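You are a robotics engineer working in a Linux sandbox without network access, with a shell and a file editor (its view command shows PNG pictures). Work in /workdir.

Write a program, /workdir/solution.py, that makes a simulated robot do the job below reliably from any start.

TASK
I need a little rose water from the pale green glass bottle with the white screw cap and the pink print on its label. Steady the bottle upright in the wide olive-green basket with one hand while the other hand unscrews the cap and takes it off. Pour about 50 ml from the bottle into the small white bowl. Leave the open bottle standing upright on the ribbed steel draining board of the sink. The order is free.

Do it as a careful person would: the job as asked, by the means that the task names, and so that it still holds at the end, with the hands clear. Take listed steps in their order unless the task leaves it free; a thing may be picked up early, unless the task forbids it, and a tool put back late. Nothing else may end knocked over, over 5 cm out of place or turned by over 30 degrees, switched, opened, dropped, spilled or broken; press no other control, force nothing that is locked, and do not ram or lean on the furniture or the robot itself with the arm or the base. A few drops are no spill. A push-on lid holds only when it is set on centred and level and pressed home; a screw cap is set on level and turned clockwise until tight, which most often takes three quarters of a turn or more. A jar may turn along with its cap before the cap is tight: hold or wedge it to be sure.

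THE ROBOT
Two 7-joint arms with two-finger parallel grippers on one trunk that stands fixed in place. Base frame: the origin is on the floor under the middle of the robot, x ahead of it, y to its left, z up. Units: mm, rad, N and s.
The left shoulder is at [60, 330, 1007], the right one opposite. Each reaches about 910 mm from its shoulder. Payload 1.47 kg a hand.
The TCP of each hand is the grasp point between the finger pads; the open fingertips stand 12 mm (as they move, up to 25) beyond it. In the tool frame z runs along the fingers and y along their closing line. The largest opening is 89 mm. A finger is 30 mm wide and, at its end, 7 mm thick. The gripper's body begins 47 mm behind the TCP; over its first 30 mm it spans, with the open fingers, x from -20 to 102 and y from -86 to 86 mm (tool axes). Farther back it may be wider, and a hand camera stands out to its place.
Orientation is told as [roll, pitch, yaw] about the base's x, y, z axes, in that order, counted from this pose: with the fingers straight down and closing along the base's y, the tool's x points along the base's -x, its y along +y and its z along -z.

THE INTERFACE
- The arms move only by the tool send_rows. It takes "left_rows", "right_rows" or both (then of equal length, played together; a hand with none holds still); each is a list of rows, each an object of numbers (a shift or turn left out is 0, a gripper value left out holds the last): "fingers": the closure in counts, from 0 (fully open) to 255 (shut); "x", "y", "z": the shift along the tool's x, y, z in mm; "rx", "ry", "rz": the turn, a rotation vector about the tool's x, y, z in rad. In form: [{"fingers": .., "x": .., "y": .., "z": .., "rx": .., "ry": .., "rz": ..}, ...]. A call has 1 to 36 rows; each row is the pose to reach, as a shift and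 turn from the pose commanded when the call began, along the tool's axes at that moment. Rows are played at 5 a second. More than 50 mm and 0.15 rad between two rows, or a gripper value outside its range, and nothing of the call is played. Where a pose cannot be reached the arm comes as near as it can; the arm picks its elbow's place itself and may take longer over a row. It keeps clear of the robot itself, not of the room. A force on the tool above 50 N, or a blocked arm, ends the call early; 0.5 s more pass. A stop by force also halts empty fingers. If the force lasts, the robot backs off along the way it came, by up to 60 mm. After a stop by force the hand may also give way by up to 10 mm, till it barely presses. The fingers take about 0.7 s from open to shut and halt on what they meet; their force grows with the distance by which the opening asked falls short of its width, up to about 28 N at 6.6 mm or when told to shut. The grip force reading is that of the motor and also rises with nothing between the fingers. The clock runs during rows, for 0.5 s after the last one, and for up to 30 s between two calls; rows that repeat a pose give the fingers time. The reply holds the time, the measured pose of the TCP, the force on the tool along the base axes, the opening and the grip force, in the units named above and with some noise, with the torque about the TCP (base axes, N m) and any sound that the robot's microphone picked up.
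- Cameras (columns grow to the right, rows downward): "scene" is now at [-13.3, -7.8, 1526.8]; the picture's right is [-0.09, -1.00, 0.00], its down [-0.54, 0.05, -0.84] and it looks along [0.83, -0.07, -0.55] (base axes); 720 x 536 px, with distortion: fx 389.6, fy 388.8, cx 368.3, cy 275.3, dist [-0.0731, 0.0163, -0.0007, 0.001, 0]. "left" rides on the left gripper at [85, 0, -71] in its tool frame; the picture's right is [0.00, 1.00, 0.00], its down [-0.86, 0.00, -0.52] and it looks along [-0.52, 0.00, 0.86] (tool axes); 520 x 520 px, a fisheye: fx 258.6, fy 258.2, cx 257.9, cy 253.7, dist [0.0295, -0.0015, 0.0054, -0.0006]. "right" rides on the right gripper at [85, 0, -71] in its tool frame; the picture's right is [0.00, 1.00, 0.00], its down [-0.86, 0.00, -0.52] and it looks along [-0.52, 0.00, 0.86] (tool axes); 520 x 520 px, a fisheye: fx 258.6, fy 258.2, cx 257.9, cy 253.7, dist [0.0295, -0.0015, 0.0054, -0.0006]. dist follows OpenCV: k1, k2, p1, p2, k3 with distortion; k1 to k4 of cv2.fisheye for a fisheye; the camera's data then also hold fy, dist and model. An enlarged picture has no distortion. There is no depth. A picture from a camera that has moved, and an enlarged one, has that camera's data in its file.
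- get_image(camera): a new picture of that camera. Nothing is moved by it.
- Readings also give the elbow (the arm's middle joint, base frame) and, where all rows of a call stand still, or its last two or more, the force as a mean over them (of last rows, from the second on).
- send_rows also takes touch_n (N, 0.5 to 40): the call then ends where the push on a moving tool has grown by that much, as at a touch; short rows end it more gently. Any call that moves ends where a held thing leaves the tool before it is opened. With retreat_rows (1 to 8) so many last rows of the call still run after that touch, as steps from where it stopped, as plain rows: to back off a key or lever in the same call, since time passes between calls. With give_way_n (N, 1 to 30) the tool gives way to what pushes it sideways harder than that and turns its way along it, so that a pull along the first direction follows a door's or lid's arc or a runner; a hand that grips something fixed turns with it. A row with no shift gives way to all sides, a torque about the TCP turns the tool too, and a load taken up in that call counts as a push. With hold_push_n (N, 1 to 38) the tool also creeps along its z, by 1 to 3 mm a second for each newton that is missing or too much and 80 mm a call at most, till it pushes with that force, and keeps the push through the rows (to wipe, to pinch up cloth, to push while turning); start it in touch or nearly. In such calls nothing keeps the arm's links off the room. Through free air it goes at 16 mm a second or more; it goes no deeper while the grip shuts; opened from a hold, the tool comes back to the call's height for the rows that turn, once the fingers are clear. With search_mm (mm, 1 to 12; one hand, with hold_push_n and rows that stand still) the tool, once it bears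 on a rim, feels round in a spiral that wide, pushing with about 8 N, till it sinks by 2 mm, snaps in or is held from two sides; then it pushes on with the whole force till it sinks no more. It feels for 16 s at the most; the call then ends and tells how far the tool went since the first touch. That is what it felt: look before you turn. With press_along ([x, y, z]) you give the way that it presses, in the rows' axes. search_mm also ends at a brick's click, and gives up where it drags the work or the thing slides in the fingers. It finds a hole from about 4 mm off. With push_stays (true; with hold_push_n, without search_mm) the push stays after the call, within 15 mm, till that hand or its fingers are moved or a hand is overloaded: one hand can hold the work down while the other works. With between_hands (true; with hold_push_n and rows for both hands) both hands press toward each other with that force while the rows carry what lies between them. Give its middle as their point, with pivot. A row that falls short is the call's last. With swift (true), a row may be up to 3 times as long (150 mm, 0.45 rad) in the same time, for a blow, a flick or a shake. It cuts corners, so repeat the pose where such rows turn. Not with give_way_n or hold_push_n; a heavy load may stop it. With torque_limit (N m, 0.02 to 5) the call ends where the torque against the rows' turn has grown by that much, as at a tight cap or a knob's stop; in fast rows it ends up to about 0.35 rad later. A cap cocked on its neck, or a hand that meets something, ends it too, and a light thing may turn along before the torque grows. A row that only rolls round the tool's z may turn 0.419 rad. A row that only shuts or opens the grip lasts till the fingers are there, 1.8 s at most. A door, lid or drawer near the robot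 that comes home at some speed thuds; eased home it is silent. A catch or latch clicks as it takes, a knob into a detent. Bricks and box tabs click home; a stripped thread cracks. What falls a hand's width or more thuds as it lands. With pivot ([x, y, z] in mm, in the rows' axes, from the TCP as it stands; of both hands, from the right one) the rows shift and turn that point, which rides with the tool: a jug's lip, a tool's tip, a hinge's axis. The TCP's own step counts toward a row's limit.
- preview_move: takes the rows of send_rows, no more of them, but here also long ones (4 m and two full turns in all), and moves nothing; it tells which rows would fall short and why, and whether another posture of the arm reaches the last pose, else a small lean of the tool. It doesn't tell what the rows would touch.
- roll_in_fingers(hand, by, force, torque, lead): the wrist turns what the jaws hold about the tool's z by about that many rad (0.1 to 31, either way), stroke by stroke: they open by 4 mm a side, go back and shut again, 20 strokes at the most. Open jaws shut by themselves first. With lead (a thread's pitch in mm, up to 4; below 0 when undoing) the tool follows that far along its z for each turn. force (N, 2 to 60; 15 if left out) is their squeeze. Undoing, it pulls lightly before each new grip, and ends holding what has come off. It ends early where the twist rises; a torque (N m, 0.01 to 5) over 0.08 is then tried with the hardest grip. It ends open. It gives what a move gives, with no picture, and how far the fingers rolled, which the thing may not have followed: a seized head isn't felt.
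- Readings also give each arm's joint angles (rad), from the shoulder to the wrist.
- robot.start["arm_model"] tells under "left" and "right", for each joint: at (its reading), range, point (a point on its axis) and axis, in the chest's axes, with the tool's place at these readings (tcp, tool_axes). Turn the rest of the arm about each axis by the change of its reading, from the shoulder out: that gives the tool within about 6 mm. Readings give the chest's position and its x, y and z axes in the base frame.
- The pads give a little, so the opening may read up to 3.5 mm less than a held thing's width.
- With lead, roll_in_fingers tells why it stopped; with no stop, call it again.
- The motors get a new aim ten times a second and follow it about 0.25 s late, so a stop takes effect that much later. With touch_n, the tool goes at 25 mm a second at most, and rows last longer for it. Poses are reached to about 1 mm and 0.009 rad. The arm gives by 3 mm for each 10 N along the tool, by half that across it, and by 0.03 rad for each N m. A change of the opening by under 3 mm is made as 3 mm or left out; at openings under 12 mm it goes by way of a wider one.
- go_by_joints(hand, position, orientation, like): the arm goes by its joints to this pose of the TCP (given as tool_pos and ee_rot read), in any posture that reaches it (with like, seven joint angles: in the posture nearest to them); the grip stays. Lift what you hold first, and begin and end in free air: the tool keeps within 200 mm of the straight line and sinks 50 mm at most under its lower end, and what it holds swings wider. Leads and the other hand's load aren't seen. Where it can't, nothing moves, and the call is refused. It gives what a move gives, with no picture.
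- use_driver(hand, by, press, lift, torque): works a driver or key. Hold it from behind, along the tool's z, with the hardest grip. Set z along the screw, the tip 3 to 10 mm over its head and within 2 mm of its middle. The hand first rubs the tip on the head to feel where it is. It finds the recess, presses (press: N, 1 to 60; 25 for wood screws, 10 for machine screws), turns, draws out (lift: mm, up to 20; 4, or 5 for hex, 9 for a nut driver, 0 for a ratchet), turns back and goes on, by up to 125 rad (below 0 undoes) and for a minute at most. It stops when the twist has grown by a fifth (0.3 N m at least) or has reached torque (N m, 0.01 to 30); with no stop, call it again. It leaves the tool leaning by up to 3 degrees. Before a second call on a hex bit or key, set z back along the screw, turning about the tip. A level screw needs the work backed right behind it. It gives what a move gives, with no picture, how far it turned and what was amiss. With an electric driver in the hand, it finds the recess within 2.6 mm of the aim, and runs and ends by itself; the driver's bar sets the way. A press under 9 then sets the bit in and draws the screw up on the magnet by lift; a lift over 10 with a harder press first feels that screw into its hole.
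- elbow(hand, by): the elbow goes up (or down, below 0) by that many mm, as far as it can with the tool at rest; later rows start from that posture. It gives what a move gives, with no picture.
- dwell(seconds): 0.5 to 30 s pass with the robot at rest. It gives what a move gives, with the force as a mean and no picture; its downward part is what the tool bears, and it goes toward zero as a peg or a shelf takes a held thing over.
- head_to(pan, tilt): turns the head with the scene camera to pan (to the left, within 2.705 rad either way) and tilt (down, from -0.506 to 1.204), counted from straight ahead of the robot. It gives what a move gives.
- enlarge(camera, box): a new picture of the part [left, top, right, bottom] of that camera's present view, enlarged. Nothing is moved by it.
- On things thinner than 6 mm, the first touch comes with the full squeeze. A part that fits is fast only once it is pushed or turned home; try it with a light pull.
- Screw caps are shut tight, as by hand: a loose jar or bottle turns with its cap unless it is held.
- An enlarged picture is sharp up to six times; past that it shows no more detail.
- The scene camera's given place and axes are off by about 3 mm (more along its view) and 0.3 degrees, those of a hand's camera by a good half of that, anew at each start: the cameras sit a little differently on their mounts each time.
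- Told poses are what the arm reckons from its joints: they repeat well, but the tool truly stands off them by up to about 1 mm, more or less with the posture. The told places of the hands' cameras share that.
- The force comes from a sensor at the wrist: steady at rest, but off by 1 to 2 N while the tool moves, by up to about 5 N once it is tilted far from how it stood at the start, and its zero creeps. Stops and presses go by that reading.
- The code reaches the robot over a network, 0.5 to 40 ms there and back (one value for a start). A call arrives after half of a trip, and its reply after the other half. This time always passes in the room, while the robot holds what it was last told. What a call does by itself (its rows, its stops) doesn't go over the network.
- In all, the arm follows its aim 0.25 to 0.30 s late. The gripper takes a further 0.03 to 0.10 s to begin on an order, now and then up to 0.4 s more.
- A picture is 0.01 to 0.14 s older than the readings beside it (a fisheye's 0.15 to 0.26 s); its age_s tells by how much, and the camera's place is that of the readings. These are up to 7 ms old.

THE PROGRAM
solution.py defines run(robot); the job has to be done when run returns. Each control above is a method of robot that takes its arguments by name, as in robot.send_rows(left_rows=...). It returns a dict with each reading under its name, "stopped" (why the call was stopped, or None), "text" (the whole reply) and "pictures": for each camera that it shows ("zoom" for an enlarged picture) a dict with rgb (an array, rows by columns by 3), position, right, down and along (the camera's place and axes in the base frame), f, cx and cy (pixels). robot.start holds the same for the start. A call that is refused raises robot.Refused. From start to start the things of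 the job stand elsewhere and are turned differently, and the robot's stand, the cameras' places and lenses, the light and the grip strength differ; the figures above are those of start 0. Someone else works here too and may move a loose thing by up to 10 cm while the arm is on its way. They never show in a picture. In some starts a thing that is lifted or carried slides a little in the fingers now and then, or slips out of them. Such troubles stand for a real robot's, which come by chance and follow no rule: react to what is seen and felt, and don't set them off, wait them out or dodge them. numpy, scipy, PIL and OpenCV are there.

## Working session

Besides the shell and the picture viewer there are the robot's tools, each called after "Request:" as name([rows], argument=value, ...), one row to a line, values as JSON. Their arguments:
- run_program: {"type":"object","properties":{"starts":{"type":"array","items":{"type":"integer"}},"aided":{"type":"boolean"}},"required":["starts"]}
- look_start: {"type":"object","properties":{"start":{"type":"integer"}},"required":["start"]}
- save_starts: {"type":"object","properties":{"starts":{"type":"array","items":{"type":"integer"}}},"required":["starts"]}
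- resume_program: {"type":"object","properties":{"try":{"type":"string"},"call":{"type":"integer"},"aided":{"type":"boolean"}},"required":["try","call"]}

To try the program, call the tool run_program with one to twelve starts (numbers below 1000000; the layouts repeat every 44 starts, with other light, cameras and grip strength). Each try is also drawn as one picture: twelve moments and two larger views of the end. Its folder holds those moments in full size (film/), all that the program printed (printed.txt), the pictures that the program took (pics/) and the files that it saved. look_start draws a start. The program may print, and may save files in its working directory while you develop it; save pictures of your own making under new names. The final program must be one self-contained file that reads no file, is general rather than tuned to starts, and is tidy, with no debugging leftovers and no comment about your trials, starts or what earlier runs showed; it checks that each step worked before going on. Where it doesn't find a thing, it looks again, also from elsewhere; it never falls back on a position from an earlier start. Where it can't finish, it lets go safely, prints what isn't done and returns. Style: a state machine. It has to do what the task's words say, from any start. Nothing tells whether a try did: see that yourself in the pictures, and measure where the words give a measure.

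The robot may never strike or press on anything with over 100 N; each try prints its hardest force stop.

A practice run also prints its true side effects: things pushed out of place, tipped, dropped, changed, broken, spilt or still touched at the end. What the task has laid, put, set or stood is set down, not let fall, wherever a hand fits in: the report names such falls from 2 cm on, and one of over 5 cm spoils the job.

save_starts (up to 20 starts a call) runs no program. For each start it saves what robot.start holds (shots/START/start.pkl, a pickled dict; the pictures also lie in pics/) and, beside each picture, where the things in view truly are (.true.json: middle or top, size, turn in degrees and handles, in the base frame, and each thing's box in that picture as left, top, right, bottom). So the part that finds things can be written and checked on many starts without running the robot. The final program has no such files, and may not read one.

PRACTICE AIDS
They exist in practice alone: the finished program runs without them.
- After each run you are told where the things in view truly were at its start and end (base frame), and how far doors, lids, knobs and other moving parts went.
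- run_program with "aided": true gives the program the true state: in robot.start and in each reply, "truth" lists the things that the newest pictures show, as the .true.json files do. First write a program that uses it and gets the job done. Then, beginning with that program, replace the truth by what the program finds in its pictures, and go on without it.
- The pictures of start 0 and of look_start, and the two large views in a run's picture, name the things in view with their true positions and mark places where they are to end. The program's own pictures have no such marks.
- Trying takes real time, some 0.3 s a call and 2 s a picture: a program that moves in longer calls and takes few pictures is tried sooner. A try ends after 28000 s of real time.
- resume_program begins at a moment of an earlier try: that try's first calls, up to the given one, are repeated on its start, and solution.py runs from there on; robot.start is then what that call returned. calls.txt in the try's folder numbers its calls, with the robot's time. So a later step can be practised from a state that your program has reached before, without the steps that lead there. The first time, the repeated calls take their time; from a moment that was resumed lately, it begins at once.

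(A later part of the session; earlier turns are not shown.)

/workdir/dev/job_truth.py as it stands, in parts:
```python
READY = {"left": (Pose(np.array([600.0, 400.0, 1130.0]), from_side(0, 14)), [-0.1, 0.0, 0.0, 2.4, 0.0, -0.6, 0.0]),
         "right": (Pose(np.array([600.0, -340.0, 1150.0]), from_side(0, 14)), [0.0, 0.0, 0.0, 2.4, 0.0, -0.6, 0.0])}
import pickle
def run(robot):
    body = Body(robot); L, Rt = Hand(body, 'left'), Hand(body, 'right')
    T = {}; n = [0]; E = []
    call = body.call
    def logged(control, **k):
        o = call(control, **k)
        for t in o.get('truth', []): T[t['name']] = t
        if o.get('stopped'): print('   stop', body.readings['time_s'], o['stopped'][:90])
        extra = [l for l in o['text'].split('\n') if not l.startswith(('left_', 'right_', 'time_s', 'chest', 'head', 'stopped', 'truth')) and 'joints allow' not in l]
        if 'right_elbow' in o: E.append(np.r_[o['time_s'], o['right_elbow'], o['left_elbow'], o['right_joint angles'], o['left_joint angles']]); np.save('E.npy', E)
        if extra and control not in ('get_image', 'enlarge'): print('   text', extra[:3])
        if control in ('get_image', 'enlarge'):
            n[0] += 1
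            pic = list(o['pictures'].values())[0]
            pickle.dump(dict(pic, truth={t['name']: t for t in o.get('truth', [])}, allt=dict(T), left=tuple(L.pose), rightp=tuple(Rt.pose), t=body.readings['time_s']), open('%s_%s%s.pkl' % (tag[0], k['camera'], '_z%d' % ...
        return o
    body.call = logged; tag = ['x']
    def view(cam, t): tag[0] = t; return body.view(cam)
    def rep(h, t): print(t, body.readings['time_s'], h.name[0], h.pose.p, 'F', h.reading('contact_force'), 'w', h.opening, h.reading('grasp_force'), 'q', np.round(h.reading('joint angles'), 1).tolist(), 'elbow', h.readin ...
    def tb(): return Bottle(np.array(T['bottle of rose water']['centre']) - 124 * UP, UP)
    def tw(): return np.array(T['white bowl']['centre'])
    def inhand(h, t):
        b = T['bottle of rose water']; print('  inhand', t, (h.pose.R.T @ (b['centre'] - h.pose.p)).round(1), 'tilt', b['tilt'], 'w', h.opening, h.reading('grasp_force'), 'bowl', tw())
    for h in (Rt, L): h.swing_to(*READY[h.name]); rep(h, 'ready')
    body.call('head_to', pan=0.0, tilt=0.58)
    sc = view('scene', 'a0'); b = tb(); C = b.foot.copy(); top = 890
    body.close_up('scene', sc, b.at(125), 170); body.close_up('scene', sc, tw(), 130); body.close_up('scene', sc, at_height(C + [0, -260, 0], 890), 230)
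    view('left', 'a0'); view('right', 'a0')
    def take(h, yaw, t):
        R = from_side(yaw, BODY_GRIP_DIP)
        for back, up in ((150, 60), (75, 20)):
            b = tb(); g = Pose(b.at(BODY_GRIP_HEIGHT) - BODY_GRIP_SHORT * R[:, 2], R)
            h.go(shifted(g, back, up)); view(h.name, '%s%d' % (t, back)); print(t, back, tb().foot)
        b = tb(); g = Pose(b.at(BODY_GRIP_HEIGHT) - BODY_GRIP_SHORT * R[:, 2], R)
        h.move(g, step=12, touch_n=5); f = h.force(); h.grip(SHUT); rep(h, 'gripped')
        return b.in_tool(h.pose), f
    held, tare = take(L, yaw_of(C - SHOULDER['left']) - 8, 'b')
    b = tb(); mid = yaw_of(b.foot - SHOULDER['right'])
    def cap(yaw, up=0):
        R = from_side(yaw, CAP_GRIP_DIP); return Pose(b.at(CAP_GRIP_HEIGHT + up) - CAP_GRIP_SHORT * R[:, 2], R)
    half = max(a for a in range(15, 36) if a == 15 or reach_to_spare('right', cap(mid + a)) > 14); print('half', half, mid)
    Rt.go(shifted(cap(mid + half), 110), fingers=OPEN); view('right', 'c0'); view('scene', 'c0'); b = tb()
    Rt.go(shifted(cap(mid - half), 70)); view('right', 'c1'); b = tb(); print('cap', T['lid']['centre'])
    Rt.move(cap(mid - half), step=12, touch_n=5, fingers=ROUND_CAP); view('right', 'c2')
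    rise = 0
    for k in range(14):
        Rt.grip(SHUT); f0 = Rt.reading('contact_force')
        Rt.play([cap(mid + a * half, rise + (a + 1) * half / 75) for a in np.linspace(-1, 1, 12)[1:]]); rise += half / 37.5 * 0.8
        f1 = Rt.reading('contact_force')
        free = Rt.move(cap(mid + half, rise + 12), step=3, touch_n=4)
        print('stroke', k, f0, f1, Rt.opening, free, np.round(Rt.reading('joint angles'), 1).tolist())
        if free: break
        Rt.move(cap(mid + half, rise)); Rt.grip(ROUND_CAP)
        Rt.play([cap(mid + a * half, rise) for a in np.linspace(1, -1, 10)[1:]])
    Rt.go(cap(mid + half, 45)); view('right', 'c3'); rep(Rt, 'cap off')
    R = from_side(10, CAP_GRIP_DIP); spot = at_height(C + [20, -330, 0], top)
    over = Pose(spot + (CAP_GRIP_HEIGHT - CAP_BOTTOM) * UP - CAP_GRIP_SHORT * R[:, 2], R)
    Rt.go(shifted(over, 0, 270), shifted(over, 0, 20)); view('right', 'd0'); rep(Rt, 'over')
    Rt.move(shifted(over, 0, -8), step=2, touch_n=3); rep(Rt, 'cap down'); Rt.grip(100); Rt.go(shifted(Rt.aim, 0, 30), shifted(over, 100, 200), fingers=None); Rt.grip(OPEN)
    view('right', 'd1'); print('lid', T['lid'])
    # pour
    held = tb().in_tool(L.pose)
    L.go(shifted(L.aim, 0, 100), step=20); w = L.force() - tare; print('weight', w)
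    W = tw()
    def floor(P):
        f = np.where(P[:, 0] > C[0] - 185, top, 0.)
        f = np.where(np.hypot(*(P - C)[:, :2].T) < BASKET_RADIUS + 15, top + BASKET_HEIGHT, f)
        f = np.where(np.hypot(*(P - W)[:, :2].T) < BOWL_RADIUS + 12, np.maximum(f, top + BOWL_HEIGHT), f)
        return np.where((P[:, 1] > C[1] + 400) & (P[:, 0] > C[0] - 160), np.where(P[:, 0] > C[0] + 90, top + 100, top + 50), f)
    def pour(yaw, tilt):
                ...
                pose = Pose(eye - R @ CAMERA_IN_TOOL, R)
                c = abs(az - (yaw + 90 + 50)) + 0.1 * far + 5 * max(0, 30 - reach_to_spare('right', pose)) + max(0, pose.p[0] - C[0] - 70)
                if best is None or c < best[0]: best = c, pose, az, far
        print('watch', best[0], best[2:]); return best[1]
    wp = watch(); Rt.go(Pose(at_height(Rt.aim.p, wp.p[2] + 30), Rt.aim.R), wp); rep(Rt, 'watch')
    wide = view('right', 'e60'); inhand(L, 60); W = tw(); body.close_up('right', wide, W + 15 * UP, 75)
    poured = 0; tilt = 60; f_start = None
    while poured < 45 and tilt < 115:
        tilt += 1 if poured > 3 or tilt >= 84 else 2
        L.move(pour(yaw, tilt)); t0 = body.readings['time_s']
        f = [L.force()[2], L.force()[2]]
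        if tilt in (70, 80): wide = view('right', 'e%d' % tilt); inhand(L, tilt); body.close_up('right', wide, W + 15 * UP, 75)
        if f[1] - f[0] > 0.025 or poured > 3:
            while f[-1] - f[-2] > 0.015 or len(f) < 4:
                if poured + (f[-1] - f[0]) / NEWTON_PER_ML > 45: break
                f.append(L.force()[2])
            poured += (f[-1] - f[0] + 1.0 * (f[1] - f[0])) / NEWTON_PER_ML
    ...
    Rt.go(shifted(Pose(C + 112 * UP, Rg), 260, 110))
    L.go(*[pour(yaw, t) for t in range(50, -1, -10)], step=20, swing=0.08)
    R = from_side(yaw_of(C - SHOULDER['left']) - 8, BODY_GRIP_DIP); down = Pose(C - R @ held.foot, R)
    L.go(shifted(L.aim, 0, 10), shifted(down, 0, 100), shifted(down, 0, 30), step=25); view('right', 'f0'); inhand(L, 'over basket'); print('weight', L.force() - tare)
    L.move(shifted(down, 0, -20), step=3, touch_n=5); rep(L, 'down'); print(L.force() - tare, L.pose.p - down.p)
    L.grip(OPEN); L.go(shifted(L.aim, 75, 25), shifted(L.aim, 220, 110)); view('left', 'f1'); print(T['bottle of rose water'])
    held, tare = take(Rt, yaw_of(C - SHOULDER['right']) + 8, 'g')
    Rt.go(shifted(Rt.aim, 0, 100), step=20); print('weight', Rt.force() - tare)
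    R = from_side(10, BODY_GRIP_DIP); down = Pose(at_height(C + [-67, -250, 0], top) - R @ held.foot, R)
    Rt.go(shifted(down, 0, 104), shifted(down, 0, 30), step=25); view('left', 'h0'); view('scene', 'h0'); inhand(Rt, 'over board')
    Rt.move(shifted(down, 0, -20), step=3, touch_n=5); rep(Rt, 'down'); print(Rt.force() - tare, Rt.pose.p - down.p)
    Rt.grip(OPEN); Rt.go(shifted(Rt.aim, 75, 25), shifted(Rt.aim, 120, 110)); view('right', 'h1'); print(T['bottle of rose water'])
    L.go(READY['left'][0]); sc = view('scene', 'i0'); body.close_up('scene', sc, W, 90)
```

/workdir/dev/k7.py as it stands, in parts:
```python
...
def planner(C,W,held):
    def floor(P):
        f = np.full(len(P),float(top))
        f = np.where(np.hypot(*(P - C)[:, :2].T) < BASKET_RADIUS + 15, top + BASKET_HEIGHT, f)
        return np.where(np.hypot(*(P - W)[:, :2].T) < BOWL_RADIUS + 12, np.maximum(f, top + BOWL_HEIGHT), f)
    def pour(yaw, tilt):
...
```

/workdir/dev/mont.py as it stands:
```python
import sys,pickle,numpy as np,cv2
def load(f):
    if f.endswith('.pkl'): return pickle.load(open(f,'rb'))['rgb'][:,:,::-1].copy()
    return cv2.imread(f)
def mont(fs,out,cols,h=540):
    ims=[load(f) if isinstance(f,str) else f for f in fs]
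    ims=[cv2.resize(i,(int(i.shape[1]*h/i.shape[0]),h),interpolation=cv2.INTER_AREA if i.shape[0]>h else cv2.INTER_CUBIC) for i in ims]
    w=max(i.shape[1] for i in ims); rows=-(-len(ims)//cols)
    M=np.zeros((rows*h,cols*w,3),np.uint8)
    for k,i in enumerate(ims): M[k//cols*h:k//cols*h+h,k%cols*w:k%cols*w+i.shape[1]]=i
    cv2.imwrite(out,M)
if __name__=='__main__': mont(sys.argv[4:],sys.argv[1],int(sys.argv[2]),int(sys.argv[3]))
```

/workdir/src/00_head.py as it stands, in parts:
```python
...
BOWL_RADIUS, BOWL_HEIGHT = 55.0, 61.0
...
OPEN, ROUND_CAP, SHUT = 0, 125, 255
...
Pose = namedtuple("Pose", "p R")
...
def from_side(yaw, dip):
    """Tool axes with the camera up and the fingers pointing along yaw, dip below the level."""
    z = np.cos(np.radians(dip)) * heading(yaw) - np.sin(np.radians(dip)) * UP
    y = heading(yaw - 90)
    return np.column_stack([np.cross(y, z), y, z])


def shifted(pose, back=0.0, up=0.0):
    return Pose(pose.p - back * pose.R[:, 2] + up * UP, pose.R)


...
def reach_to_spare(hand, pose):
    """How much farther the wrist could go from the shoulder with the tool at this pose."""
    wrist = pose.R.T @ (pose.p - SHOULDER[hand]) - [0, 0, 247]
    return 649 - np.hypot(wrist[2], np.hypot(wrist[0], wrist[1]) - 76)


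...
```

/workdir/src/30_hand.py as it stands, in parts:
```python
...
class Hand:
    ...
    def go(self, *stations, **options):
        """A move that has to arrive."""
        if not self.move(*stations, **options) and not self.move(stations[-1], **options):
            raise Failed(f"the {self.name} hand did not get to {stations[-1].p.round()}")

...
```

Request:
run_program(starts=[19,24,27], aided=true)

```text
start 19: the program ran to its end; ended at 11 s after 8 calls; force stops 0; side effects: none; picture: runs/017_start19/film.png
truly, at the start (base frame, mm): bottle of rose water middle [710.0, -110.0, 1018.0], turned -90.0 degrees; white bowl middle [602.0, 160.0, 920.0], turned 121.0 degrees; draining board top [690.0, -250.0, 890.0], turned -90.0 degrees
truly, at the end (base frame, mm): bottle of rose water middle [710.0, -110.0, 1018.0], turned -90.0 degrees; white bowl middle [602.0, 160.0, 920.0], turned 121.0 degrees; draining board top [690.0, -250.0, 890.0], turned -90.0 degrees; teapot lid middle [705.0, 443.0, 927.0], turned -90.0 degrees; china teapot middle [704.0, 448.0, 868.0], turned 100.0 degrees; lid middle [710.0, -110.0, 1137.0], turned -90.0 degrees; herb basket middle [710.0, -110.0, 929.0], turned -90.0 degrees; tumbler middle [951.0, -357.0, 963.0], turned -26.0 degrees; steel kettle middle [902.0, 449.0, 905.0], turned 75.0 degrees; tumbler middle [950.0, -278.0, 963.0], turned -132.0 degrees; tumbler middle [949.0, -202.0, 963.0], turned -26.0 degrees; dish rack middle [980.0, -240.0, 1039.0], turned -90.0 degrees; back right burner knob middle [576.0, 420.0, 690.0], turned to 0.0 degrees (shut 0.0, open 160.0); front right burner knob middle [576.0, 490.0, 690.0], turned to 0.0 degrees (shut 0.0, open 160.0);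 minute timer middle [576.0, 335.0, 690.0], turned to 0.0 degrees (shut 0.0, open 300.0)
truly, parts that move: back right burner knob turns from 0 (shut) to 160 (open) degrees: 0 at the start, 0 to 0 on the way, 0 at the end; front right burner knob turns from 0 (shut) to 160 (open) degrees: 0 at the start, 0 to 0 on the way, 0 at the end; minute timer turns from 0 (shut) to 300 (open) degrees: 0 at the start, 0 to 0 on the way, 0 at the end; washer start key slides from 0 (shut) to 3 (open) mm: -0 at the start, -0 to -0 on the way, -0 at the end; washer power key slides from 0 (shut) to 3 (open) mm: -0 at the start, -0 to -0 on the way, -0 at the end
'every row is in reach', 'every row is in reach': '', 'truth': [{'name': 'bottle of rose water', 'centre': [710.0, -110.0, 1018.0], 'size': [68.0, 68.0, 248.0], 'yaw': -90.0, 'tilt': 0, 'foot_top_z': [894.0, 1142.0]}, {'name': 'white bowl', 'centre': [602.0, 160.0, 920.0], 'size': [110.0, 95.0, 61.0], 'yaw': 121.0, 'tilt': 0, 'foot_top_z': [890.0, 951.0]}, {'name': 'draining board', 'top': [690.0, -250.0, 890.0], 'size': [400.0, 200.0], 'yaw': -90.0}, {'name': 'teapot lid', 'centre': [705.0, 443.0, 927.0], 'size': [84.0, 84.0, 40.0], 'yaw': -90.0, 'tilt': 0, 'foot_top_z': [907.0, 947.0]}, {'name': 'china teapot', 'centre': [704.0, 448.0, 868.0], 'size': [230.0, 128.0, 106.0], 'yaw': 100.0, 'tilt': 0, 'foot_top_z': [815.0, 921.0]}, {'name': 'lid', 'centre': [710.0, -110.0, 1137.0], 'size': [32.0, 32.0, 16.0], 'yaw': -90.0, 'tilt': 0, 'foot_top_z': [1129.0, 1145.0]}, {'name': 'herb basket', 'centre': [710.0, -110.0, 929.0], 'size': [300.0, 300.0, 77.0], 'yaw': -90.0, 'tilt': 0, 'foot_top_z': [890.0, 967.0]}, {'name': 'washer start key', 'centre': [550.0, -290.0, 755.0], 'moves': 'slides', 'axis': [1.0, 0.0, 0.0], 'now': -0.0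, 'shut_open': [0.0, 3.0]}, {'name': 'tumbler', 'centre': [951.0, -357.0, 963.0], 'size': [70.0, 61.0, 105.0], 'yaw': -26.0, 'tilt': 0, 'foot_top_z': [910.0, 1016.0]}, {'name': 'steel kettle', 'centre': [902.0, 449.0, 905.0], 'size': [232.0, 176.0, 180.0], 'yaw': 75.0, 'tilt': 0, 'foot_top_z': [815.0, 995.0], 'handles': [[895.0, 422.0, 988.0]]}, {'name': 'tumbler', 'centre': [950.0, -278.0, 963.0], 'size': [70.0, 61.0, 105.0], 'yaw': -132.0, 'tilt': 0, 'foot_top_z': [910.0, 1016.0]}, {'name': 'washer power key', 'centre': [550.0, -190.0, 755.0], 'moves': 'slides', 'axis': [1.0, 0.0, 0.0], 'now': -0.0, 'shut_open': [0.0, 3.0]}, {'name': 'tumbler', 'centre': [949.0, -202.0, 963.0], 'size': [70.0, 61.0, 105.0], 'yaw': -26.0, 'tilt': 0, 'foot_top_z': [910.0, 1016.0]}, {'name': 'dish rack', 'centre': [980.0, -240.0, 1039.0], 'size': [347.0, 208.0, 299.0], 'yaw': -90.0, 'tilt': 0, 'foot_top_z': [889.0, 1189.0]}, {'name': 'back right burner knob', 'centre': [576.0, 420.0, 690.0], 'handles': [[570.0, 420.0, 690.0]], 'moves': 'turns', 'axis': [1.0, 0.0, 0.0], 'pivot': [585.0, 420.0, 690.0], 'now': 0.0, 'shut_open': [0.0, 160.0]}, {'name': 'front right burner knob', 'centre': [576.0, 490.0, 690.0], 'handles': [[570.0, 490.0, 690.0]], 'moves': 'turns', 'axis': [1.0, 0.0, 0.0], 'pivot': [585.0, 490.0, 690.0], 'now': 0.0, 'shut_open': [0.0, 160.0]}]}

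start 24: the program ran to its end; ended at 11 s after 8 calls; force stops 0; side effects: none; picture: runs/017_start24/film.png
truly, at the start (base frame, mm): bottle of rose water middle [810.0, -10.0, 1018.0], turned -90.0 degrees; white bowl middle [705.0, 238.0, 920.0], turned -83.0 degrees; draining board top [790.0, -150.0, 890.0], turned -90.0 degrees
truly, at the end (base frame, mm): bottle of rose water middle [810.0, -10.0, 1018.0], turned -90.0 degrees; white bowl middle [705.0, 238.0, 920.0], turned -83.0 degrees; draining board top [790.0, -150.0, 890.0], turned -90.0 degrees; teapot lid middle [805.0, 543.0, 927.0], turned -90.0 degrees; china teapot middle [804.0, 548.0, 868.0], turned 100.0 degrees; washer start key middle [650.0, -190.0, 755.0], slid to -0.0 (shut 0.0, open 3.0); detergent drawer middle [717.0, 244.0, 763.0], slid to 0.0 (shut 0.0, open 160.0); lid middle [810.0, -10.0, 1137.0], turned -90.0 degrees; minute timer middle [676.0, 435.0, 690.0], turned to 0.0 degrees (shut 0.0, open 300.0)
truly, parts that move: detergent drawer slides from 0 (shut) to 160 (open) mm: 0 at the start, 0 to 0 on the way, 0 at the end; minute timer turns from 0 (shut) to 300 (open) degrees: 0 at the start, 0 to 0 on the way, 0 at the end; washer start key slides from 0 (shut) to 3 (open) mm: -0 at the start, -0 to -0 on the way, -0 at the end
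, {'name': 'draining board', 'top': [790.0, -150.0, 890.0], 'size': [400.0, 200.0], 'yaw': -90.0}, {'name': 'teapot lid', 'centre': [805.0, 543.0, 927.0], 'size': [84.0, 84.0, 40.0], 'yaw': -90.0, 'tilt': 0, 'foot_top_z': [907.0, 947.0]}, {'name': 'china teapot', 'centre': [804.0, 548.0, 868.0], 'size': [230.0, 128.0, 106.0], 'yaw': 100.0, 'tilt': 0, 'foot_top_z': [815.0, 921.0]}, {'name': 'washer start key', 'centre': [650.0, -190.0, 755.0], 'moves': 'slides', 'axis': [1.0, 0.0, 0.0], 'now': -0.0, 'shut_open': [0.0, 3.0]}, {'name': 'detergent drawer', 'centre': [717.0, 244.0, 763.0], 'handles': [[644.0, 245.0, 734.0]], 'moves': 'slides', 'axis': [-1.0, 0.0, 0.0], 'now': 0.0, 'shut_open': [0.0, 160.0]}, {'name': 'lid', 'centre': [810.0, -10.0, 1137.0], 'size': [32.0, 32.0, 16.0], 'yaw': -90.0, 'tilt': 0, 'foot_top_z': [1129.0, 1145.0]}, {'name': 'minute timer', 'centre': [676.0, 435.0, 690.0], 'handles': [[670.0, 435.0, 690.0]], 'moves': 'turns', 'axis': [1.0, 0.0, 0.0], 'pivot': [685.0, 435.0, 690.0], 'now': 0.0, 'shut_open': [0.0, 300.0]}]}
{'stopped': None, 'text': 'every row is in reach', 'every row is in reach': '', 'truth': [{'name': 'bottle of rose water', 'centre': [810.0, -10.0, 1018.0], 'size': [68.0, 68.0, 248.0], 'yaw': -90.0, 'tilt': 0, 'foot_top_z': [894.0, 1142.0]}, {'name': 'white bowl', 'centre': [705.0, 238.0, 920.0], 'size': [110.0, 95.0, 61.0], 'yaw': -83.0, 'tilt': 0, 'foot_top_z': [890.0, 951.0]}, {'name': 'draining board', 'top': [790.0, -150.0, 890.0], 'size': [400.0, 200.0], 'yaw': -90.0}, {'name': 'teapot lid', 'centre': [805.0, 543.0, 927.0], 'size': [84.0, 84.0, 40.0], 'yaw': -90.0, 'tilt': 0, 'foot_top_z': [907.0, 947.0]}, {'name': 'china teapot', 'centre': [804.0, 548.0, 868.0], 'size': [230.0, 128.0, 106.0], 'yaw': 100.0, 'tilt': 0, 'foot_top_z':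 [815.0, 921.0]}, {'name': 'washer start key', 'centre': [650.0, -190.0, 755.0], 'moves': 'slides', 'axis': [1.0, 0.0, 0.0], 'now': -0.0, 'shut_open': [0.0, 3.0]}, {'name': 'detergent drawer', 'centre': [717.0, 244.0, 763.0], 'handles': [[644.0, 245.0, 734.0]], 'moves': 'slides', 'axis': [-1.0, 0.0, 0.0], 'now': 0.0, 'shut_open': [0.0, 160.0]}, {'name': 'lid', 'centre': [810.0, -10.0, 1137.0], 'size': [32.0, 32.0, 16.0], 'yaw': -90.0, 'tilt': 0, 'foot_top_z': [1129.0, 1145.0]}, {'name': 'minute timer', 'centre': [676.0, 435.0, 690.0], 'handles': [[670.0, 435.0, 690.0]], 'moves': 'turns', 'axis': [1.0, 0.0, 0.0], 'pivot': [685.0, 435.0, 690.0], 'now': 0.0, 'shut_open': [0.0, 300.0]}]}

start 27: the program ran to its end; ended at 11 s after 8 calls; force stops 0; side effects: none; picture: runs/017_start27/film.png
truly, at the start (base frame, mm): bottle of rose water middle [710.0, -60.0, 1018.0], turned -90.0 degrees; white bowl middle [674.0, 180.0, 920.0], turned 40.0 degrees; draining board top [690.0, -200.0, 890.0], turned -90.0 degrees; lid middle [710.0, -60.0, 1137.0], turned -90.0 degrees
truly, at the end (base frame, mm): bottle of rose water middle [710.0, -60.0, 1018.0], turned -90.0 degrees; white bowl middle [674.0, 180.0, 920.0], turned 40.0 degrees; draining board top [690.0, -200.0, 890.0], turned -90.0 degrees; teapot lid middle [705.0, 493.0, 927.0], turned -90.0 degrees; china teapot middle [704.0, 498.0, 868.0], turned 100.0 degrees; lid middle [710.0, -60.0, 1137.0], turned -90.0 degrees; steel kettle middle [902.0, 499.0, 905.0], turned 75.0 degrees; herb basket middle [710.0, -60.0, 929.0], turned -90.0 degrees; tumbler middle [951.0, -307.0, 963.0], turned -26.0 degrees; tumbler middle [950.0, -228.0, 963.0], turned -132.0 degrees; detergent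 drawer middle [617.0, 194.0, 763.0], slid to 0.0 (shut 0.0, open 160.0); minute timer middle [576.0, 385.0, 690.0], turned to 0.0 degrees (shut 0.0, open 300.0); back right burner knob middle [576.0, 470.0, 690.0], turned to 0.0 degrees (shut 0.0, open 160.0)
truly, parts that move: detergent drawer slides from 0 (shut) to 160 (open) mm: 0 at the start, 0 to 0 on the way, 0 at the end; minute timer turns from 0 (shut) to 300 (open) degrees: 0 at the start, 0 to 0 on the way, 0 at the end; back right burner knob turns from 0 (shut) to 160 (open) degrees: 0 at the start, 0 to 0 on the way, 0 at the end; washer start key slides from 0 (shut) to 3 (open) mm: -0 at the start, -0 to -0 on the way, -0 at the end; washer power key slides from 0 (shut) to 3 (open) mm: -0 at the start, -0 to -0 on the way, -0 at the end
55.0], 'moves': 'slides', 'axis': [1.0, 0.0, 0.0], 'now': -0.0, 'shut_open': [0.0, 3.0]}]}
{'stopped': None, 'text': 'every row is in reach', 'every row is in reach': '', 'truth': [{'name': 'bottle of rose water', 'centre': [710.0, -60.0, 1018.0], 'size': [68.0, 68.0, 248.0], 'yaw': -90.0, 'tilt': 0, 'foot_top_z': [894.0, 1142.0]}, {'name': 'white bowl', 'centre': [674.0, 180.0, 920.0], 'size': [110.0, 95.0, 61.0], 'yaw': 40.0, 'tilt': 0, 'foot_top_z': [890.0, 951.0]}, {'name': 'draining board', 'top': [690.0, -200.0, 890.0], 'size': [400.0, 200.0], 'yaw': -90.0}, {'name': 'teapot lid', 'centre': [705.0, 493.0, 927.0], 'size': [84.0, 84.0, 40.0], 'yaw': -90.0, 'tilt': 0, 'foot_top_z': [907.0, 947.0]}, {'name': 'china teapot', 'centre': [704.0, 498.0, 868.0], 'size': [230.0, 128.0, 106.0], 'yaw': 100.0, 'tilt': 0, 'foot_top_z': [815.0, 921.0]}, {'name': 'lid', 'centre': [710.0, -60.0, 1137.0], 'size': [32.0, 32.0, 16.0], 'yaw': -90.0, 'tilt': 0, 'foot_top_z': [1129.0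, 1145.0]}, {'name': 'steel kettle', 'centre': [902.0, 499.0, 905.0], 'size': [232.0, 176.0, 180.0], 'yaw': 75.0, 'tilt': 0, 'foot_top_z': [815.0, 995.0], 'handles': [[895.0, 472.0, 988.0]]}, {'name': 'herb basket', 'centre': [710.0, -60.0, 929.0], 'size': [300.0, 300.0, 77.0], 'yaw': -90.0, 'tilt': 0, 'foot_top_z': [890.0, 967.0]}, {'name': 'tumbler', 'centre': [951.0, -307.0, 963.0], 'size': [70.0, 61.0, 105.0], 'yaw': -26.0, 'tilt': 0, 'foot_top_z': [910.0, 1016.0]}, {'name': 'washer start key', 'centre': [550.0, -240.0, 755.0], 'moves': 'slides', 'axis': [1.0, 0.0, 0.0], 'now': -0.0, 'shut_open': [0.0, 3.0]}, {'name': 'tumbler', 'centre': [950.0, -228.0, 963.0], 'size': [70.0, 61.0, 105.0], 'yaw': -132.0, 'tilt': 0, 'foot_top_z': [910.0, 1016.0]}, {'name': 'detergent drawer', 'centre': [617.0, 194.0, 763.0], 'handles': [[544.0, 195.0, 734.0]], 'moves': 'slides', 'axis': [-1.0, 0.0, 0.0], 'now': 0.0, 'shut_open': [0.0, 160.0]}, {'name': 'minute timer', 'centre': [576.0, 385.0, 690.0], 'handles': [[570.0, 385.0, 690.0]], 'moves': 'turns', 'axis': [1.0, 0.0, 0.0], 'pivot': [585.0, 385.0, 690.0], 'now': 0.0, 'shut_open': [0.0, 300.0]}, {'name': 'back right burner knob', 'centre': [576.0, 470.0, 690.0], 'handles': [[570.0, 470.0, 690.0]], 'moves': 'turns', 'axis': [1.0, 0.0, 0.0], 'pivot': [585.0, 470.0, 690.0], 'now': 0.0, 'shut_open': [0.0, 160.0]}, {'name': 'washer power key', 'centre': [550.0, -140.0, 755.0], 'moves': 'slides', 'axis': [1.0, 0.0, 0.0], 'now': -0.0, 'shut_open': [0.0, 3.0]}]}
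```

```bash
cd /workdir; for s in 19 24 27; do cut -c1-330 runs/017_start$s/printed.txt | sed "s/'truth.*//" ; done; ls runs/017_start19/pics; python3 dev/mont.py /tmp/a.png 3 480 $(for s in 19 24 27; do ls runs/017_start$s/pics/*scene.png | tail -1; done)
```

```text
ready 4.2 l [ 599.7  420.7 1130. ] q [-2.06, 0.71, 1.99, 2.52, 0.11, -0.34, -0.75] elbow [19.9, 507.1, 1242.9]
['time_s: 4.2', 'chest position: [0.1, -0.0, 1007.1]', 'chest axes: [[1.0, 0.0001, 0.0], [-0.0001, 1.0, -0.0001], [0.0, 0.0001, 1.0]]', 'head pan, tilt: [-0.288, 0.66]']
ready 8.4 r [ 599.1 -380.6 1129.6] q [1.66, 1.14, -2.01, 2.36, 2.01, 0.68, -1.16] elbow [86.0, -70.2, 1149.1]
['time_s: 8.4', 'chest position: [0.1, -0.1, 1007.1]', 'chest axes: [[1.0, 0.0, 0.0], [0.0, 1.0, 0.0], [0.0, 0.0, 1.0]]', 'head pan, tilt: [-0.288, 0.66]']
ready 9.2 l [ 599.6  420.1 1130.1] q [-2.06, 0.7, 1.99, 2.52, 0.11, -0.35, -0.75] elbow [20.8, 505.1, 1245.0]
['time_s: 9.2', 'chest position: [0.1, -0.1, 1007.1]', 'chest axes: [[1.0, 0.0, 0.0], [0.0, 1.0, 0.0], [0.0, 0.0, 1.0]]', 'head pan, tilt: [-0.288, 0.66]']
ready 9.9 r [ 599.5 -380.1 1129.5] q [1.66, 1.14, -2.0, 2.36, 2.0, 0.68, -1.16] elbow [86.0, -70.2, 1149.1]
['time_s: 9.9', 'chest position: [0.1, -0.1, 1007.1]', 'chest axes: [[1.0, 0.0, 0.0], [0.0, 1.0, 0.0], [0.0, 0.0, 1.0]]', 'head pan, tilt: [-0.288, 0.66]']
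{'stopped': None, 'text': 'left hand would fall short: row 3 (row 3: the arm is stretched; short by 217.0 mm and 0.0 rad; no clear posture reaches the last pose from here)', 'left hand would fall short': 'row 3 (row 3: the arm is stretched; short by 217.0 mm and 0.0 rad; no clear posture reaches the last pose from here)', 
{'stopped': None, 'text': 'every row is in reach', 'every row is in reach': '', 
ready 4.4 l [ 600.1  420.3 1130.4] q [-2.06, 0.7, 1.99, 2.52, 0.09, -0.34, -0.73] elbow [21.1, 505.1, 1245.1]
['time_s: 4.4', 'chest position: [-0.0, -0.0, 1006.9]', 'chest axes: [[1.0, 0.0001, 0.0], [-0.0001, 1.0, 0.0], [0.0, 0.0, 1.0]]', 'head pan, tilt: [0.077, 0.525]']
ready 8.2 r [ 599.6 -379.7 1130.6] q [1.66, 1.13, -2.01, 2.35, 2.0, 0.68, -1.15] elbow [86.1, -71.0, 1151.1]
['time_s: 8.2', 'chest position: [-0.0, -0.0, 1006.9]', 'chest axes: [[1.0, 0.0, 0.0], [0.0, 1.0, 0.0], [0.0, 0.0, 1.0]]', 'head pan, tilt: [0.077, 0.525]']
ready 9.0 l [ 599.7  419.9 1129.9] q [-2.06, 0.7, 1.99, 2.52, 0.09, -0.34, -0.73] elbow [21.1, 505.1, 1245.1]
['time_s: 9.0', 'chest position: [-0.0, -0.0, 1006.9]', 'chest axes: [[1.0, 0.0, 0.0], [0.0, 1.0, 0.0], [0.0, 0.0, 1.0]]', 'head pan, tilt: [0.077, 0.525]']
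ready 9.8 r [ 600.  -379.6 1130.2] q [1.66, 1.13, -2.01, 2.35, 2.0, 0.68, -1.15] elbow [86.1, -71.0, 1151.1]
['time_s: 9.8', 'chest position: [-0.0, -0.0, 1006.9]', 'chest axes: [[1.0, 0.0, 0.0], [0.0, 1.0, 0.0], [0.0, 0.0, 1.0]]', 'head pan, tilt: [0.077, 0.525]']
{'stopped': None, 'text': 'left hand would fall short: row 3 (row 3: the arm is stretched; short by 217.0 mm and 0.0 rad; no clear posture reaches the last pose from here)', 'left hand would fall short': 'row 3 (row 3: the arm is stretched; short by 217.0 mm and 0.0 rad; no clear posture reaches the last pose from here)', 
{'stopped': None, 'text': 'every row is in reach', 'every row is in reach': '', 
ready 4.2 l [ 600.1  420.1 1130.6] q [-2.05, 0.71, 2.0, 2.52, 0.16, -0.34, -0.79] elbow [21.2, 507.0, 1243.1]
['time_s: 4.2', 'chest position: [0.2, 0.1, 1006.8]', 'chest axes: [[1.0, 0.0001, 0.0], [-0.0001, 1.0, 0.0], [0.0, 0.0, 1.0]]', 'head pan, tilt: [0.068, 0.531]']
ready 8.4 r [ 599.6 -379.9 1130.1] q [1.66, 1.13, -2.01, 2.35, 1.99, 0.68, -1.15] elbow [86.0, -70.9, 1151.1]
['time_s: 8.4', 'chest position: [0.2, 0.1, 1006.8]', 'chest axes: [[1.0, 0.0, 0.0], [0.0, 1.0, 0.0], [0.0, 0.0, 1.0]]', 'head pan, tilt: [0.068, 0.531]']
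ready 9.2 l [ 599.8  420.2 1129.9] q [-2.05, 0.71, 2.0, 2.52, 0.16, -0.35, -0.79] elbow [21.2, 507.0, 1243.1]
['time_s: 9.2', 'chest position: [0.2, 0.1, 1006.8]', 'chest axes: [[1.0, 0.0, 0.0], [0.0, 1.0, 0.0], [0.0, 0.0, 1.0]]', 'head pan, tilt: [0.068, 0.531]']
ready 9.9 r [ 600.  -379.7 1129.7] q [1.66, 1.13, -2.01, 2.35, 1.99, 0.68, -1.15] elbow [86.0, -70.9, 1151.1]
['time_s: 9.9', 'chest position: [0.2, 0.1, 1006.8]', 'chest axes: [[1.0, 0.0, 0.0], [0.0, 1.0, 0.0], [0.0, 0.0, 1.0]]', 'head pan, tilt: [0.068, 0.531]']
{'stopped': None, 'text': 'left hand would fall short: row 3 (row 3: the arm is stretched; short by 217.0 mm and 0.0 rad; no clear posture reaches the last pose from here)', 'left hand would fall short': 'row 3 (row 3: the arm is stretched; short by 217.0 mm and 0.0 rad; no clear posture reaches the last pose from here)', 
{'stopped': None, 'text': 'every row is in reach', 'every row is in reach': '', 
000_left.json
000_left.png
000_right.json
000_right.png
000_scene.json
000_scene.png
009_scene.json
009_scene.png
```

View /tmp/a.png

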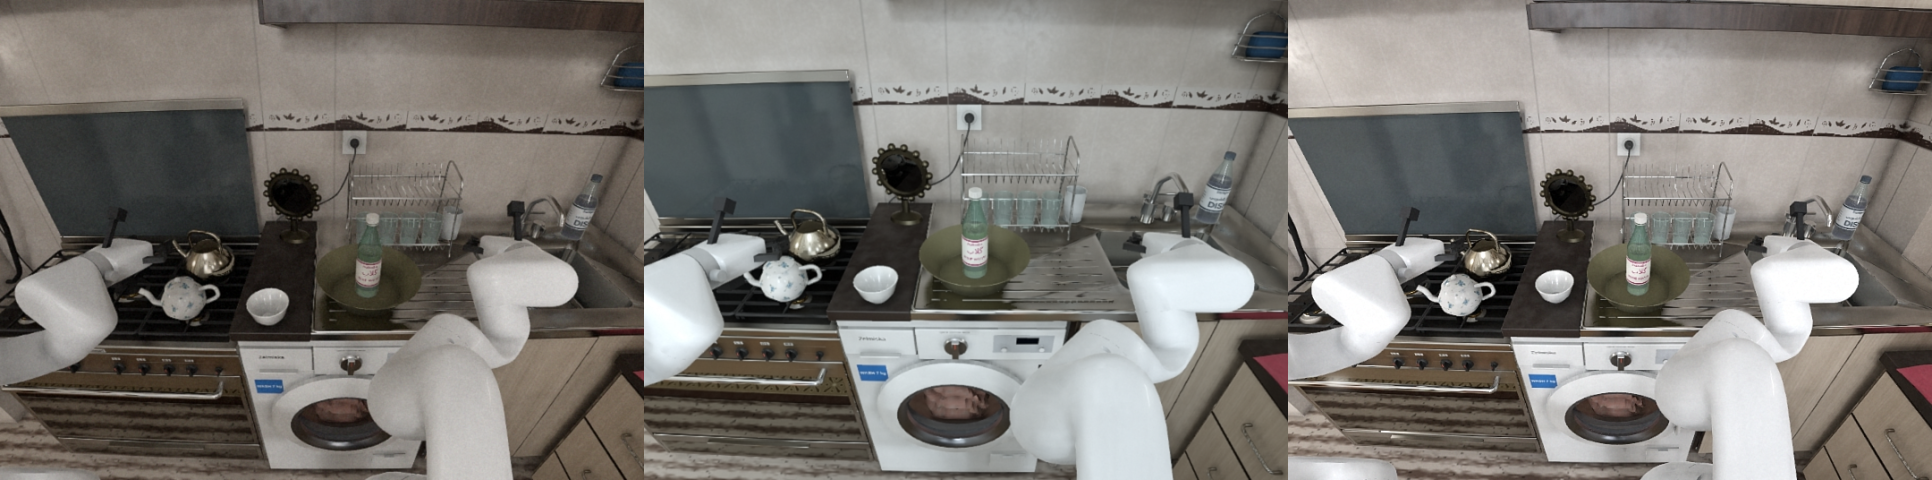

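```bash
cd /workdir; python3 - <<'E'
s=open('dev/job_truth.py').read()
a=s.index('READY = '); b=s.index('import pickle')
s=s[:a]+'''READY = {"left": (Pose(np.array([600.0, 420.0, 1130.0]), from_side(-10, 14)), [-1.6, 0.55, 1.8, 2.5, 0.2, -0.45, -0.7]),
         "right": (Pose(np.array([570.0, -350.0, 1150.0]), from_side(0, 25)), [1.65, 1.1, -2.0, 2.35, 2.1, 0.75, -1.25])}
'''+s[b:]
s=s.replace("def run(robot):\n","""LOG = open('log.txt', 'w')
def print(*a):
    LOG.write(' '.join(map(str, a)) + '\\n'); LOG.flush()
def run(robot):
    try: job(robot)
    except Exception as e:
        import traceback; print(traceback.format_exc()); import builtins; builtins.print('FAILED', repr(e))
def job(robot):
""")
s=s.replace("        for t in o.get('truth', []): T[t['name']] = t\n","""        for t in o.get('truth', []): T[t['name']] = t
        H.append(dict(control=control, t=body.readings['time_s'], tag=tag[0], truth={t['name']: (t['centre'], t.get('tilt'), t.get('yaw')) for t in o.get('truth', []) if t['name'] in ('bottle of rose water', 'lid', 'white bowl', 'herb basket')}, r={k: v for k, v in o.items() if k.startswith(('left_', 'right_'))})); pickle.dump(H, open('H.pkl', 'wb'))
""").replace("E = []","E = []; H = []")
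s=s.replace("    Rt.go(shifted(cap(mid + half), 110), fingers=OPEN)","    Rt.go(shifted(cap(mid), 120, 20), fingers=OPEN)")
s=s.replace("""        f = np.where(P[:, 0] > C[0] - 185, top, 0.)""","        f = np.full(len(P), float(top))")
s=s.replace("""        f = np.where(np.hypot(*(P - W)[:, :2].T) < BOWL_RADIUS + 12, np.maximum(f, top + BOWL_HEIGHT), f)
        return np.where((P[:, 1] > C[1] + 400) & (P[:, 0] > C[0] - 160), np.where(P[:, 0] > C[0] + 90, top + 100, top + 50), f)""","""        return np.where(np.hypot(*(P - W)[:, :2].T) < BOWL_RADIUS + 12, np.maximum(f, top + BOWL_HEIGHT), f)""")
s=s.replace("C + [-67, -250, 0]","C + [-30, -250, 0]").replace("C + [20, -330, 0]","C + [50, -330, 0]")
s=s.replace("    for h in (Rt, L): h.swing_to","    for h in (L, Rt): h.swing_to")
s=s.replace("half = max(a for a in range(15, 36) if a == 15 or reach_to_spare('right', cap(mid + a)) > 14)","half = max(a for a in range(15, 36) if a == 15 or reach_to_spare('right', cap(mid + a, 45)) > 12)")
s=s.replace("tilt += 1 if poured > 3 or tilt >= 84 else 2","tilt += 1 if poured > 3 or tilt >= 80 else 2")
s=s.replace("    L.go(READY['left'][0]); sc = view","    sc = view")
open('dev/job_truth.py','w').write(s)
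E
cat src/00_head.py src/10_view.py src/30_hand.py dev/job_truth.py > solution.py
```

```text
(no output)
```

Request:
run_program(starts=[19,25,1], aided=true)

```text
start 19: the program ran to its end; ended at 221 s after 187 calls; force stops 0; side effects: none; picture: runs/018_start19/film.png
truly, at the start (base frame, mm): bottle of rose water middle [710.0, -110.0, 1018.0], turned -90.0 degrees; white bowl middle [602.0, 160.0, 920.0], turned 121.0 degrees; draining board top [690.0, -250.0, 890.0], turned -90.0 degrees
truly, at the end (base frame, mm): bottle of rose water middle [680.0, -362.0, 1014.0], turned -106.0 degrees; white bowl middle [602.0, 160.0, 920.0], turned 121.0 degrees; draining board top [690.0, -250.0, 890.0], turned -90.0 degrees; lid middle [758.0, -446.0, 898.0], turned 142.0 degrees; herb basket middle [710.0, -110.0, 929.0], turned -90.0 degrees; washer start key middle [550.0, -290.0, 755.0], slid to -0.0 (shut 0.0, open 3.0); programme dial middle [546.0, -60.0, 765.0], turned to 0.0 degrees (shut 0.0, open 120.0); detergent drawer middle [617.0, 144.0, 763.0], slid to 0.0 (shut 0.0, open 160.0); tumbler middle [951.0, -357.0, 963.0], turned -26.0 degrees; washer power key middle [550.0, -190.0, 755.0], slid to -0.0 (shut 0.0, open 3.0); tumbler middle [950.0, -278.0, 963.0], turned -132.0 degrees
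truly, parts that move: back right burner knob turns from 0 (shut) to 160 (open) degrees: 0 at the start, 0 to 0 on the way, 0 at the end; front right burner knob turns from 0 (shut) to 160 (open) degrees: 0 at the start, 0 to 0 on the way, 0 at the end; minute timer turns from 0 (shut) to 300 (open) degrees: 0 at the start, 0 to 0 on the way, 0 at the end; washer start key slides from 0 (shut) to 3 (open) mm: -0 at the start, -0 to -0 on the way, -0 at the end; washer power key slides from 0 (shut) to 3 (open) mm: -0 at the start, -0 to -0 on the way, -0 at the end; programme dial turns from 0 (shut) to 120 (open) degrees: 0 at the start, 0 to 0 on the way, 0 at the end; detergent drawer slides from 0 (shut) to 160 (open) mm: 0 at the start, 0 to 0 on the way, 0 at the end; sink tap lever turns from 0 (shut) to 35 (open) degrees: -0 at the start, -0 to -0 on the way, -0 at the end

start 25: the program ran to its end; ended at 249 s after 213 calls; force stops 0; side effects: none; picture: runs/018_start25/film.png
truly, at the start (base frame, mm): bottle of rose water middle [810.0, -10.0, 1018.0], turned -90.0 degrees; white bowl middle [707.0, 311.0, 920.0], turned -59.0 degrees; draining board top [790.0, -150.0, 890.0], turned -90.0 degrees
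truly, at the end (base frame, mm): bottle of rose water middle [781.0, -257.0, 1014.0], turned -107.0 degrees; white bowl middle [707.0, 311.0, 920.0], turned -59.0 degrees; draining board top [790.0, -150.0, 890.0], turned -90.0 degrees; lid middle [861.0, -339.0, 898.0], turned 161.0 degrees; herb basket middle [810.0, -10.0, 929.0], turned -90.0 degrees; washer start key middle [650.0, -190.0, 755.0], slid to -0.0 (shut 0.0, open 3.0); programme dial middle [646.0, 40.0, 765.0], turned to 0.0 degrees (shut 0.0, open 120.0); washer power key middle [650.0, -90.0, 755.0], slid to -0.0 (shut 0.0, open 3.0); tumbler middle [1051.0, -257.0, 963.0], turned -26.0 degrees; detergent drawer middle [717.0, 244.0, 763.0], slid to 0.0 (shut 0.0, open 160.0); tumbler middle [1050.0, -179.0, 963.0], turned -132.0 degrees
truly, parts that move: detergent drawer slides from 0 (shut) to 160 (open) mm: 0 at the start, 0 to 0 on the way, 0 at the end; minute timer turns from 0 (shut) to 300 (open) degrees: 0 at the start, 0 to 0 on the way, 0 at the end; washer start key slides from 0 (shut) to 3 (open) mm: -0 at the start, -0 to -0 on the way, -0 at the end; programme dial turns from 0 (shut) to 120 (open) degrees: 0 at the start, 0 to 0 on the way, 0 at the end; washer power key slides from 0 (shut) to 3 (open) mm: -0 at the start, -0 to -0 on the way, -0 at the end; back right burner knob turns from 0 (shut) to 160 (open) degrees: 0 at the start, 0 to 0 on the way, 0 at the end

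start 1: the program ran to its end; ended at 247 s after 222 calls; force stops 0; side effects: none; picture: runs/018_start1/film.png
truly, at the start (base frame, mm): bottle of rose water middle [810.0, -110.0, 1018.0], turned -90.0 degrees; white bowl middle [894.0, 155.0, 920.0], turned 152.0 degrees; draining board top [790.0, -250.0, 890.0], turned -90.0 degrees
truly, at the end (base frame, mm): bottle of rose water middle [781.0, -360.0, 1014.0], turned -102.0 degrees; white bowl middle [894.0, 155.0, 920.0], turned 152.0 degrees; draining board top [790.0, -250.0, 890.0], turned -90.0 degrees; lid middle [863.0, -442.0, 898.0], turned 149.0 degrees; herb basket middle [810.0, -110.0, 929.0], turned -90.0 degrees; programme dial middle [646.0, -60.0, 765.0], turned to 0.0 degrees (shut 0.0, open 120.0); tumbler middle [1051.0, -357.0, 963.0], turned -26.0 degrees; detergent drawer middle [717.0, 144.0, 763.0], slid to 0.0 (shut 0.0, open 160.0); tumbler middle [1050.0, -279.0, 963.0], turned -132.0 degrees
truly, parts that move: back right burner knob turns from 0 (shut) to 160 (open) degrees: 0 at the start, 0 to 0 on the way, 0 at the end; washer start key slides from 0 (shut) to 3 (open) mm: -0 at the start, -0 to -0 on the way, -0 at the end; washer power key slides from 0 (shut) to 3 (open) mm: -0 at the start, -0 to -0 on the way, -0 at the end; programme dial turns from 0 (shut) to 120 (open) degrees: 0 at the start, 0 to 0 on the way, 0 at the end; detergent drawer slides from 0 (shut) to 160 (open) mm: 0 at the start, 0 to 0 on the way, 0 at the end; minute timer turns from 0 (shut) to 300 (open) degrees: 0 at the start, 0 to 0 on the way, 0 at the end
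```

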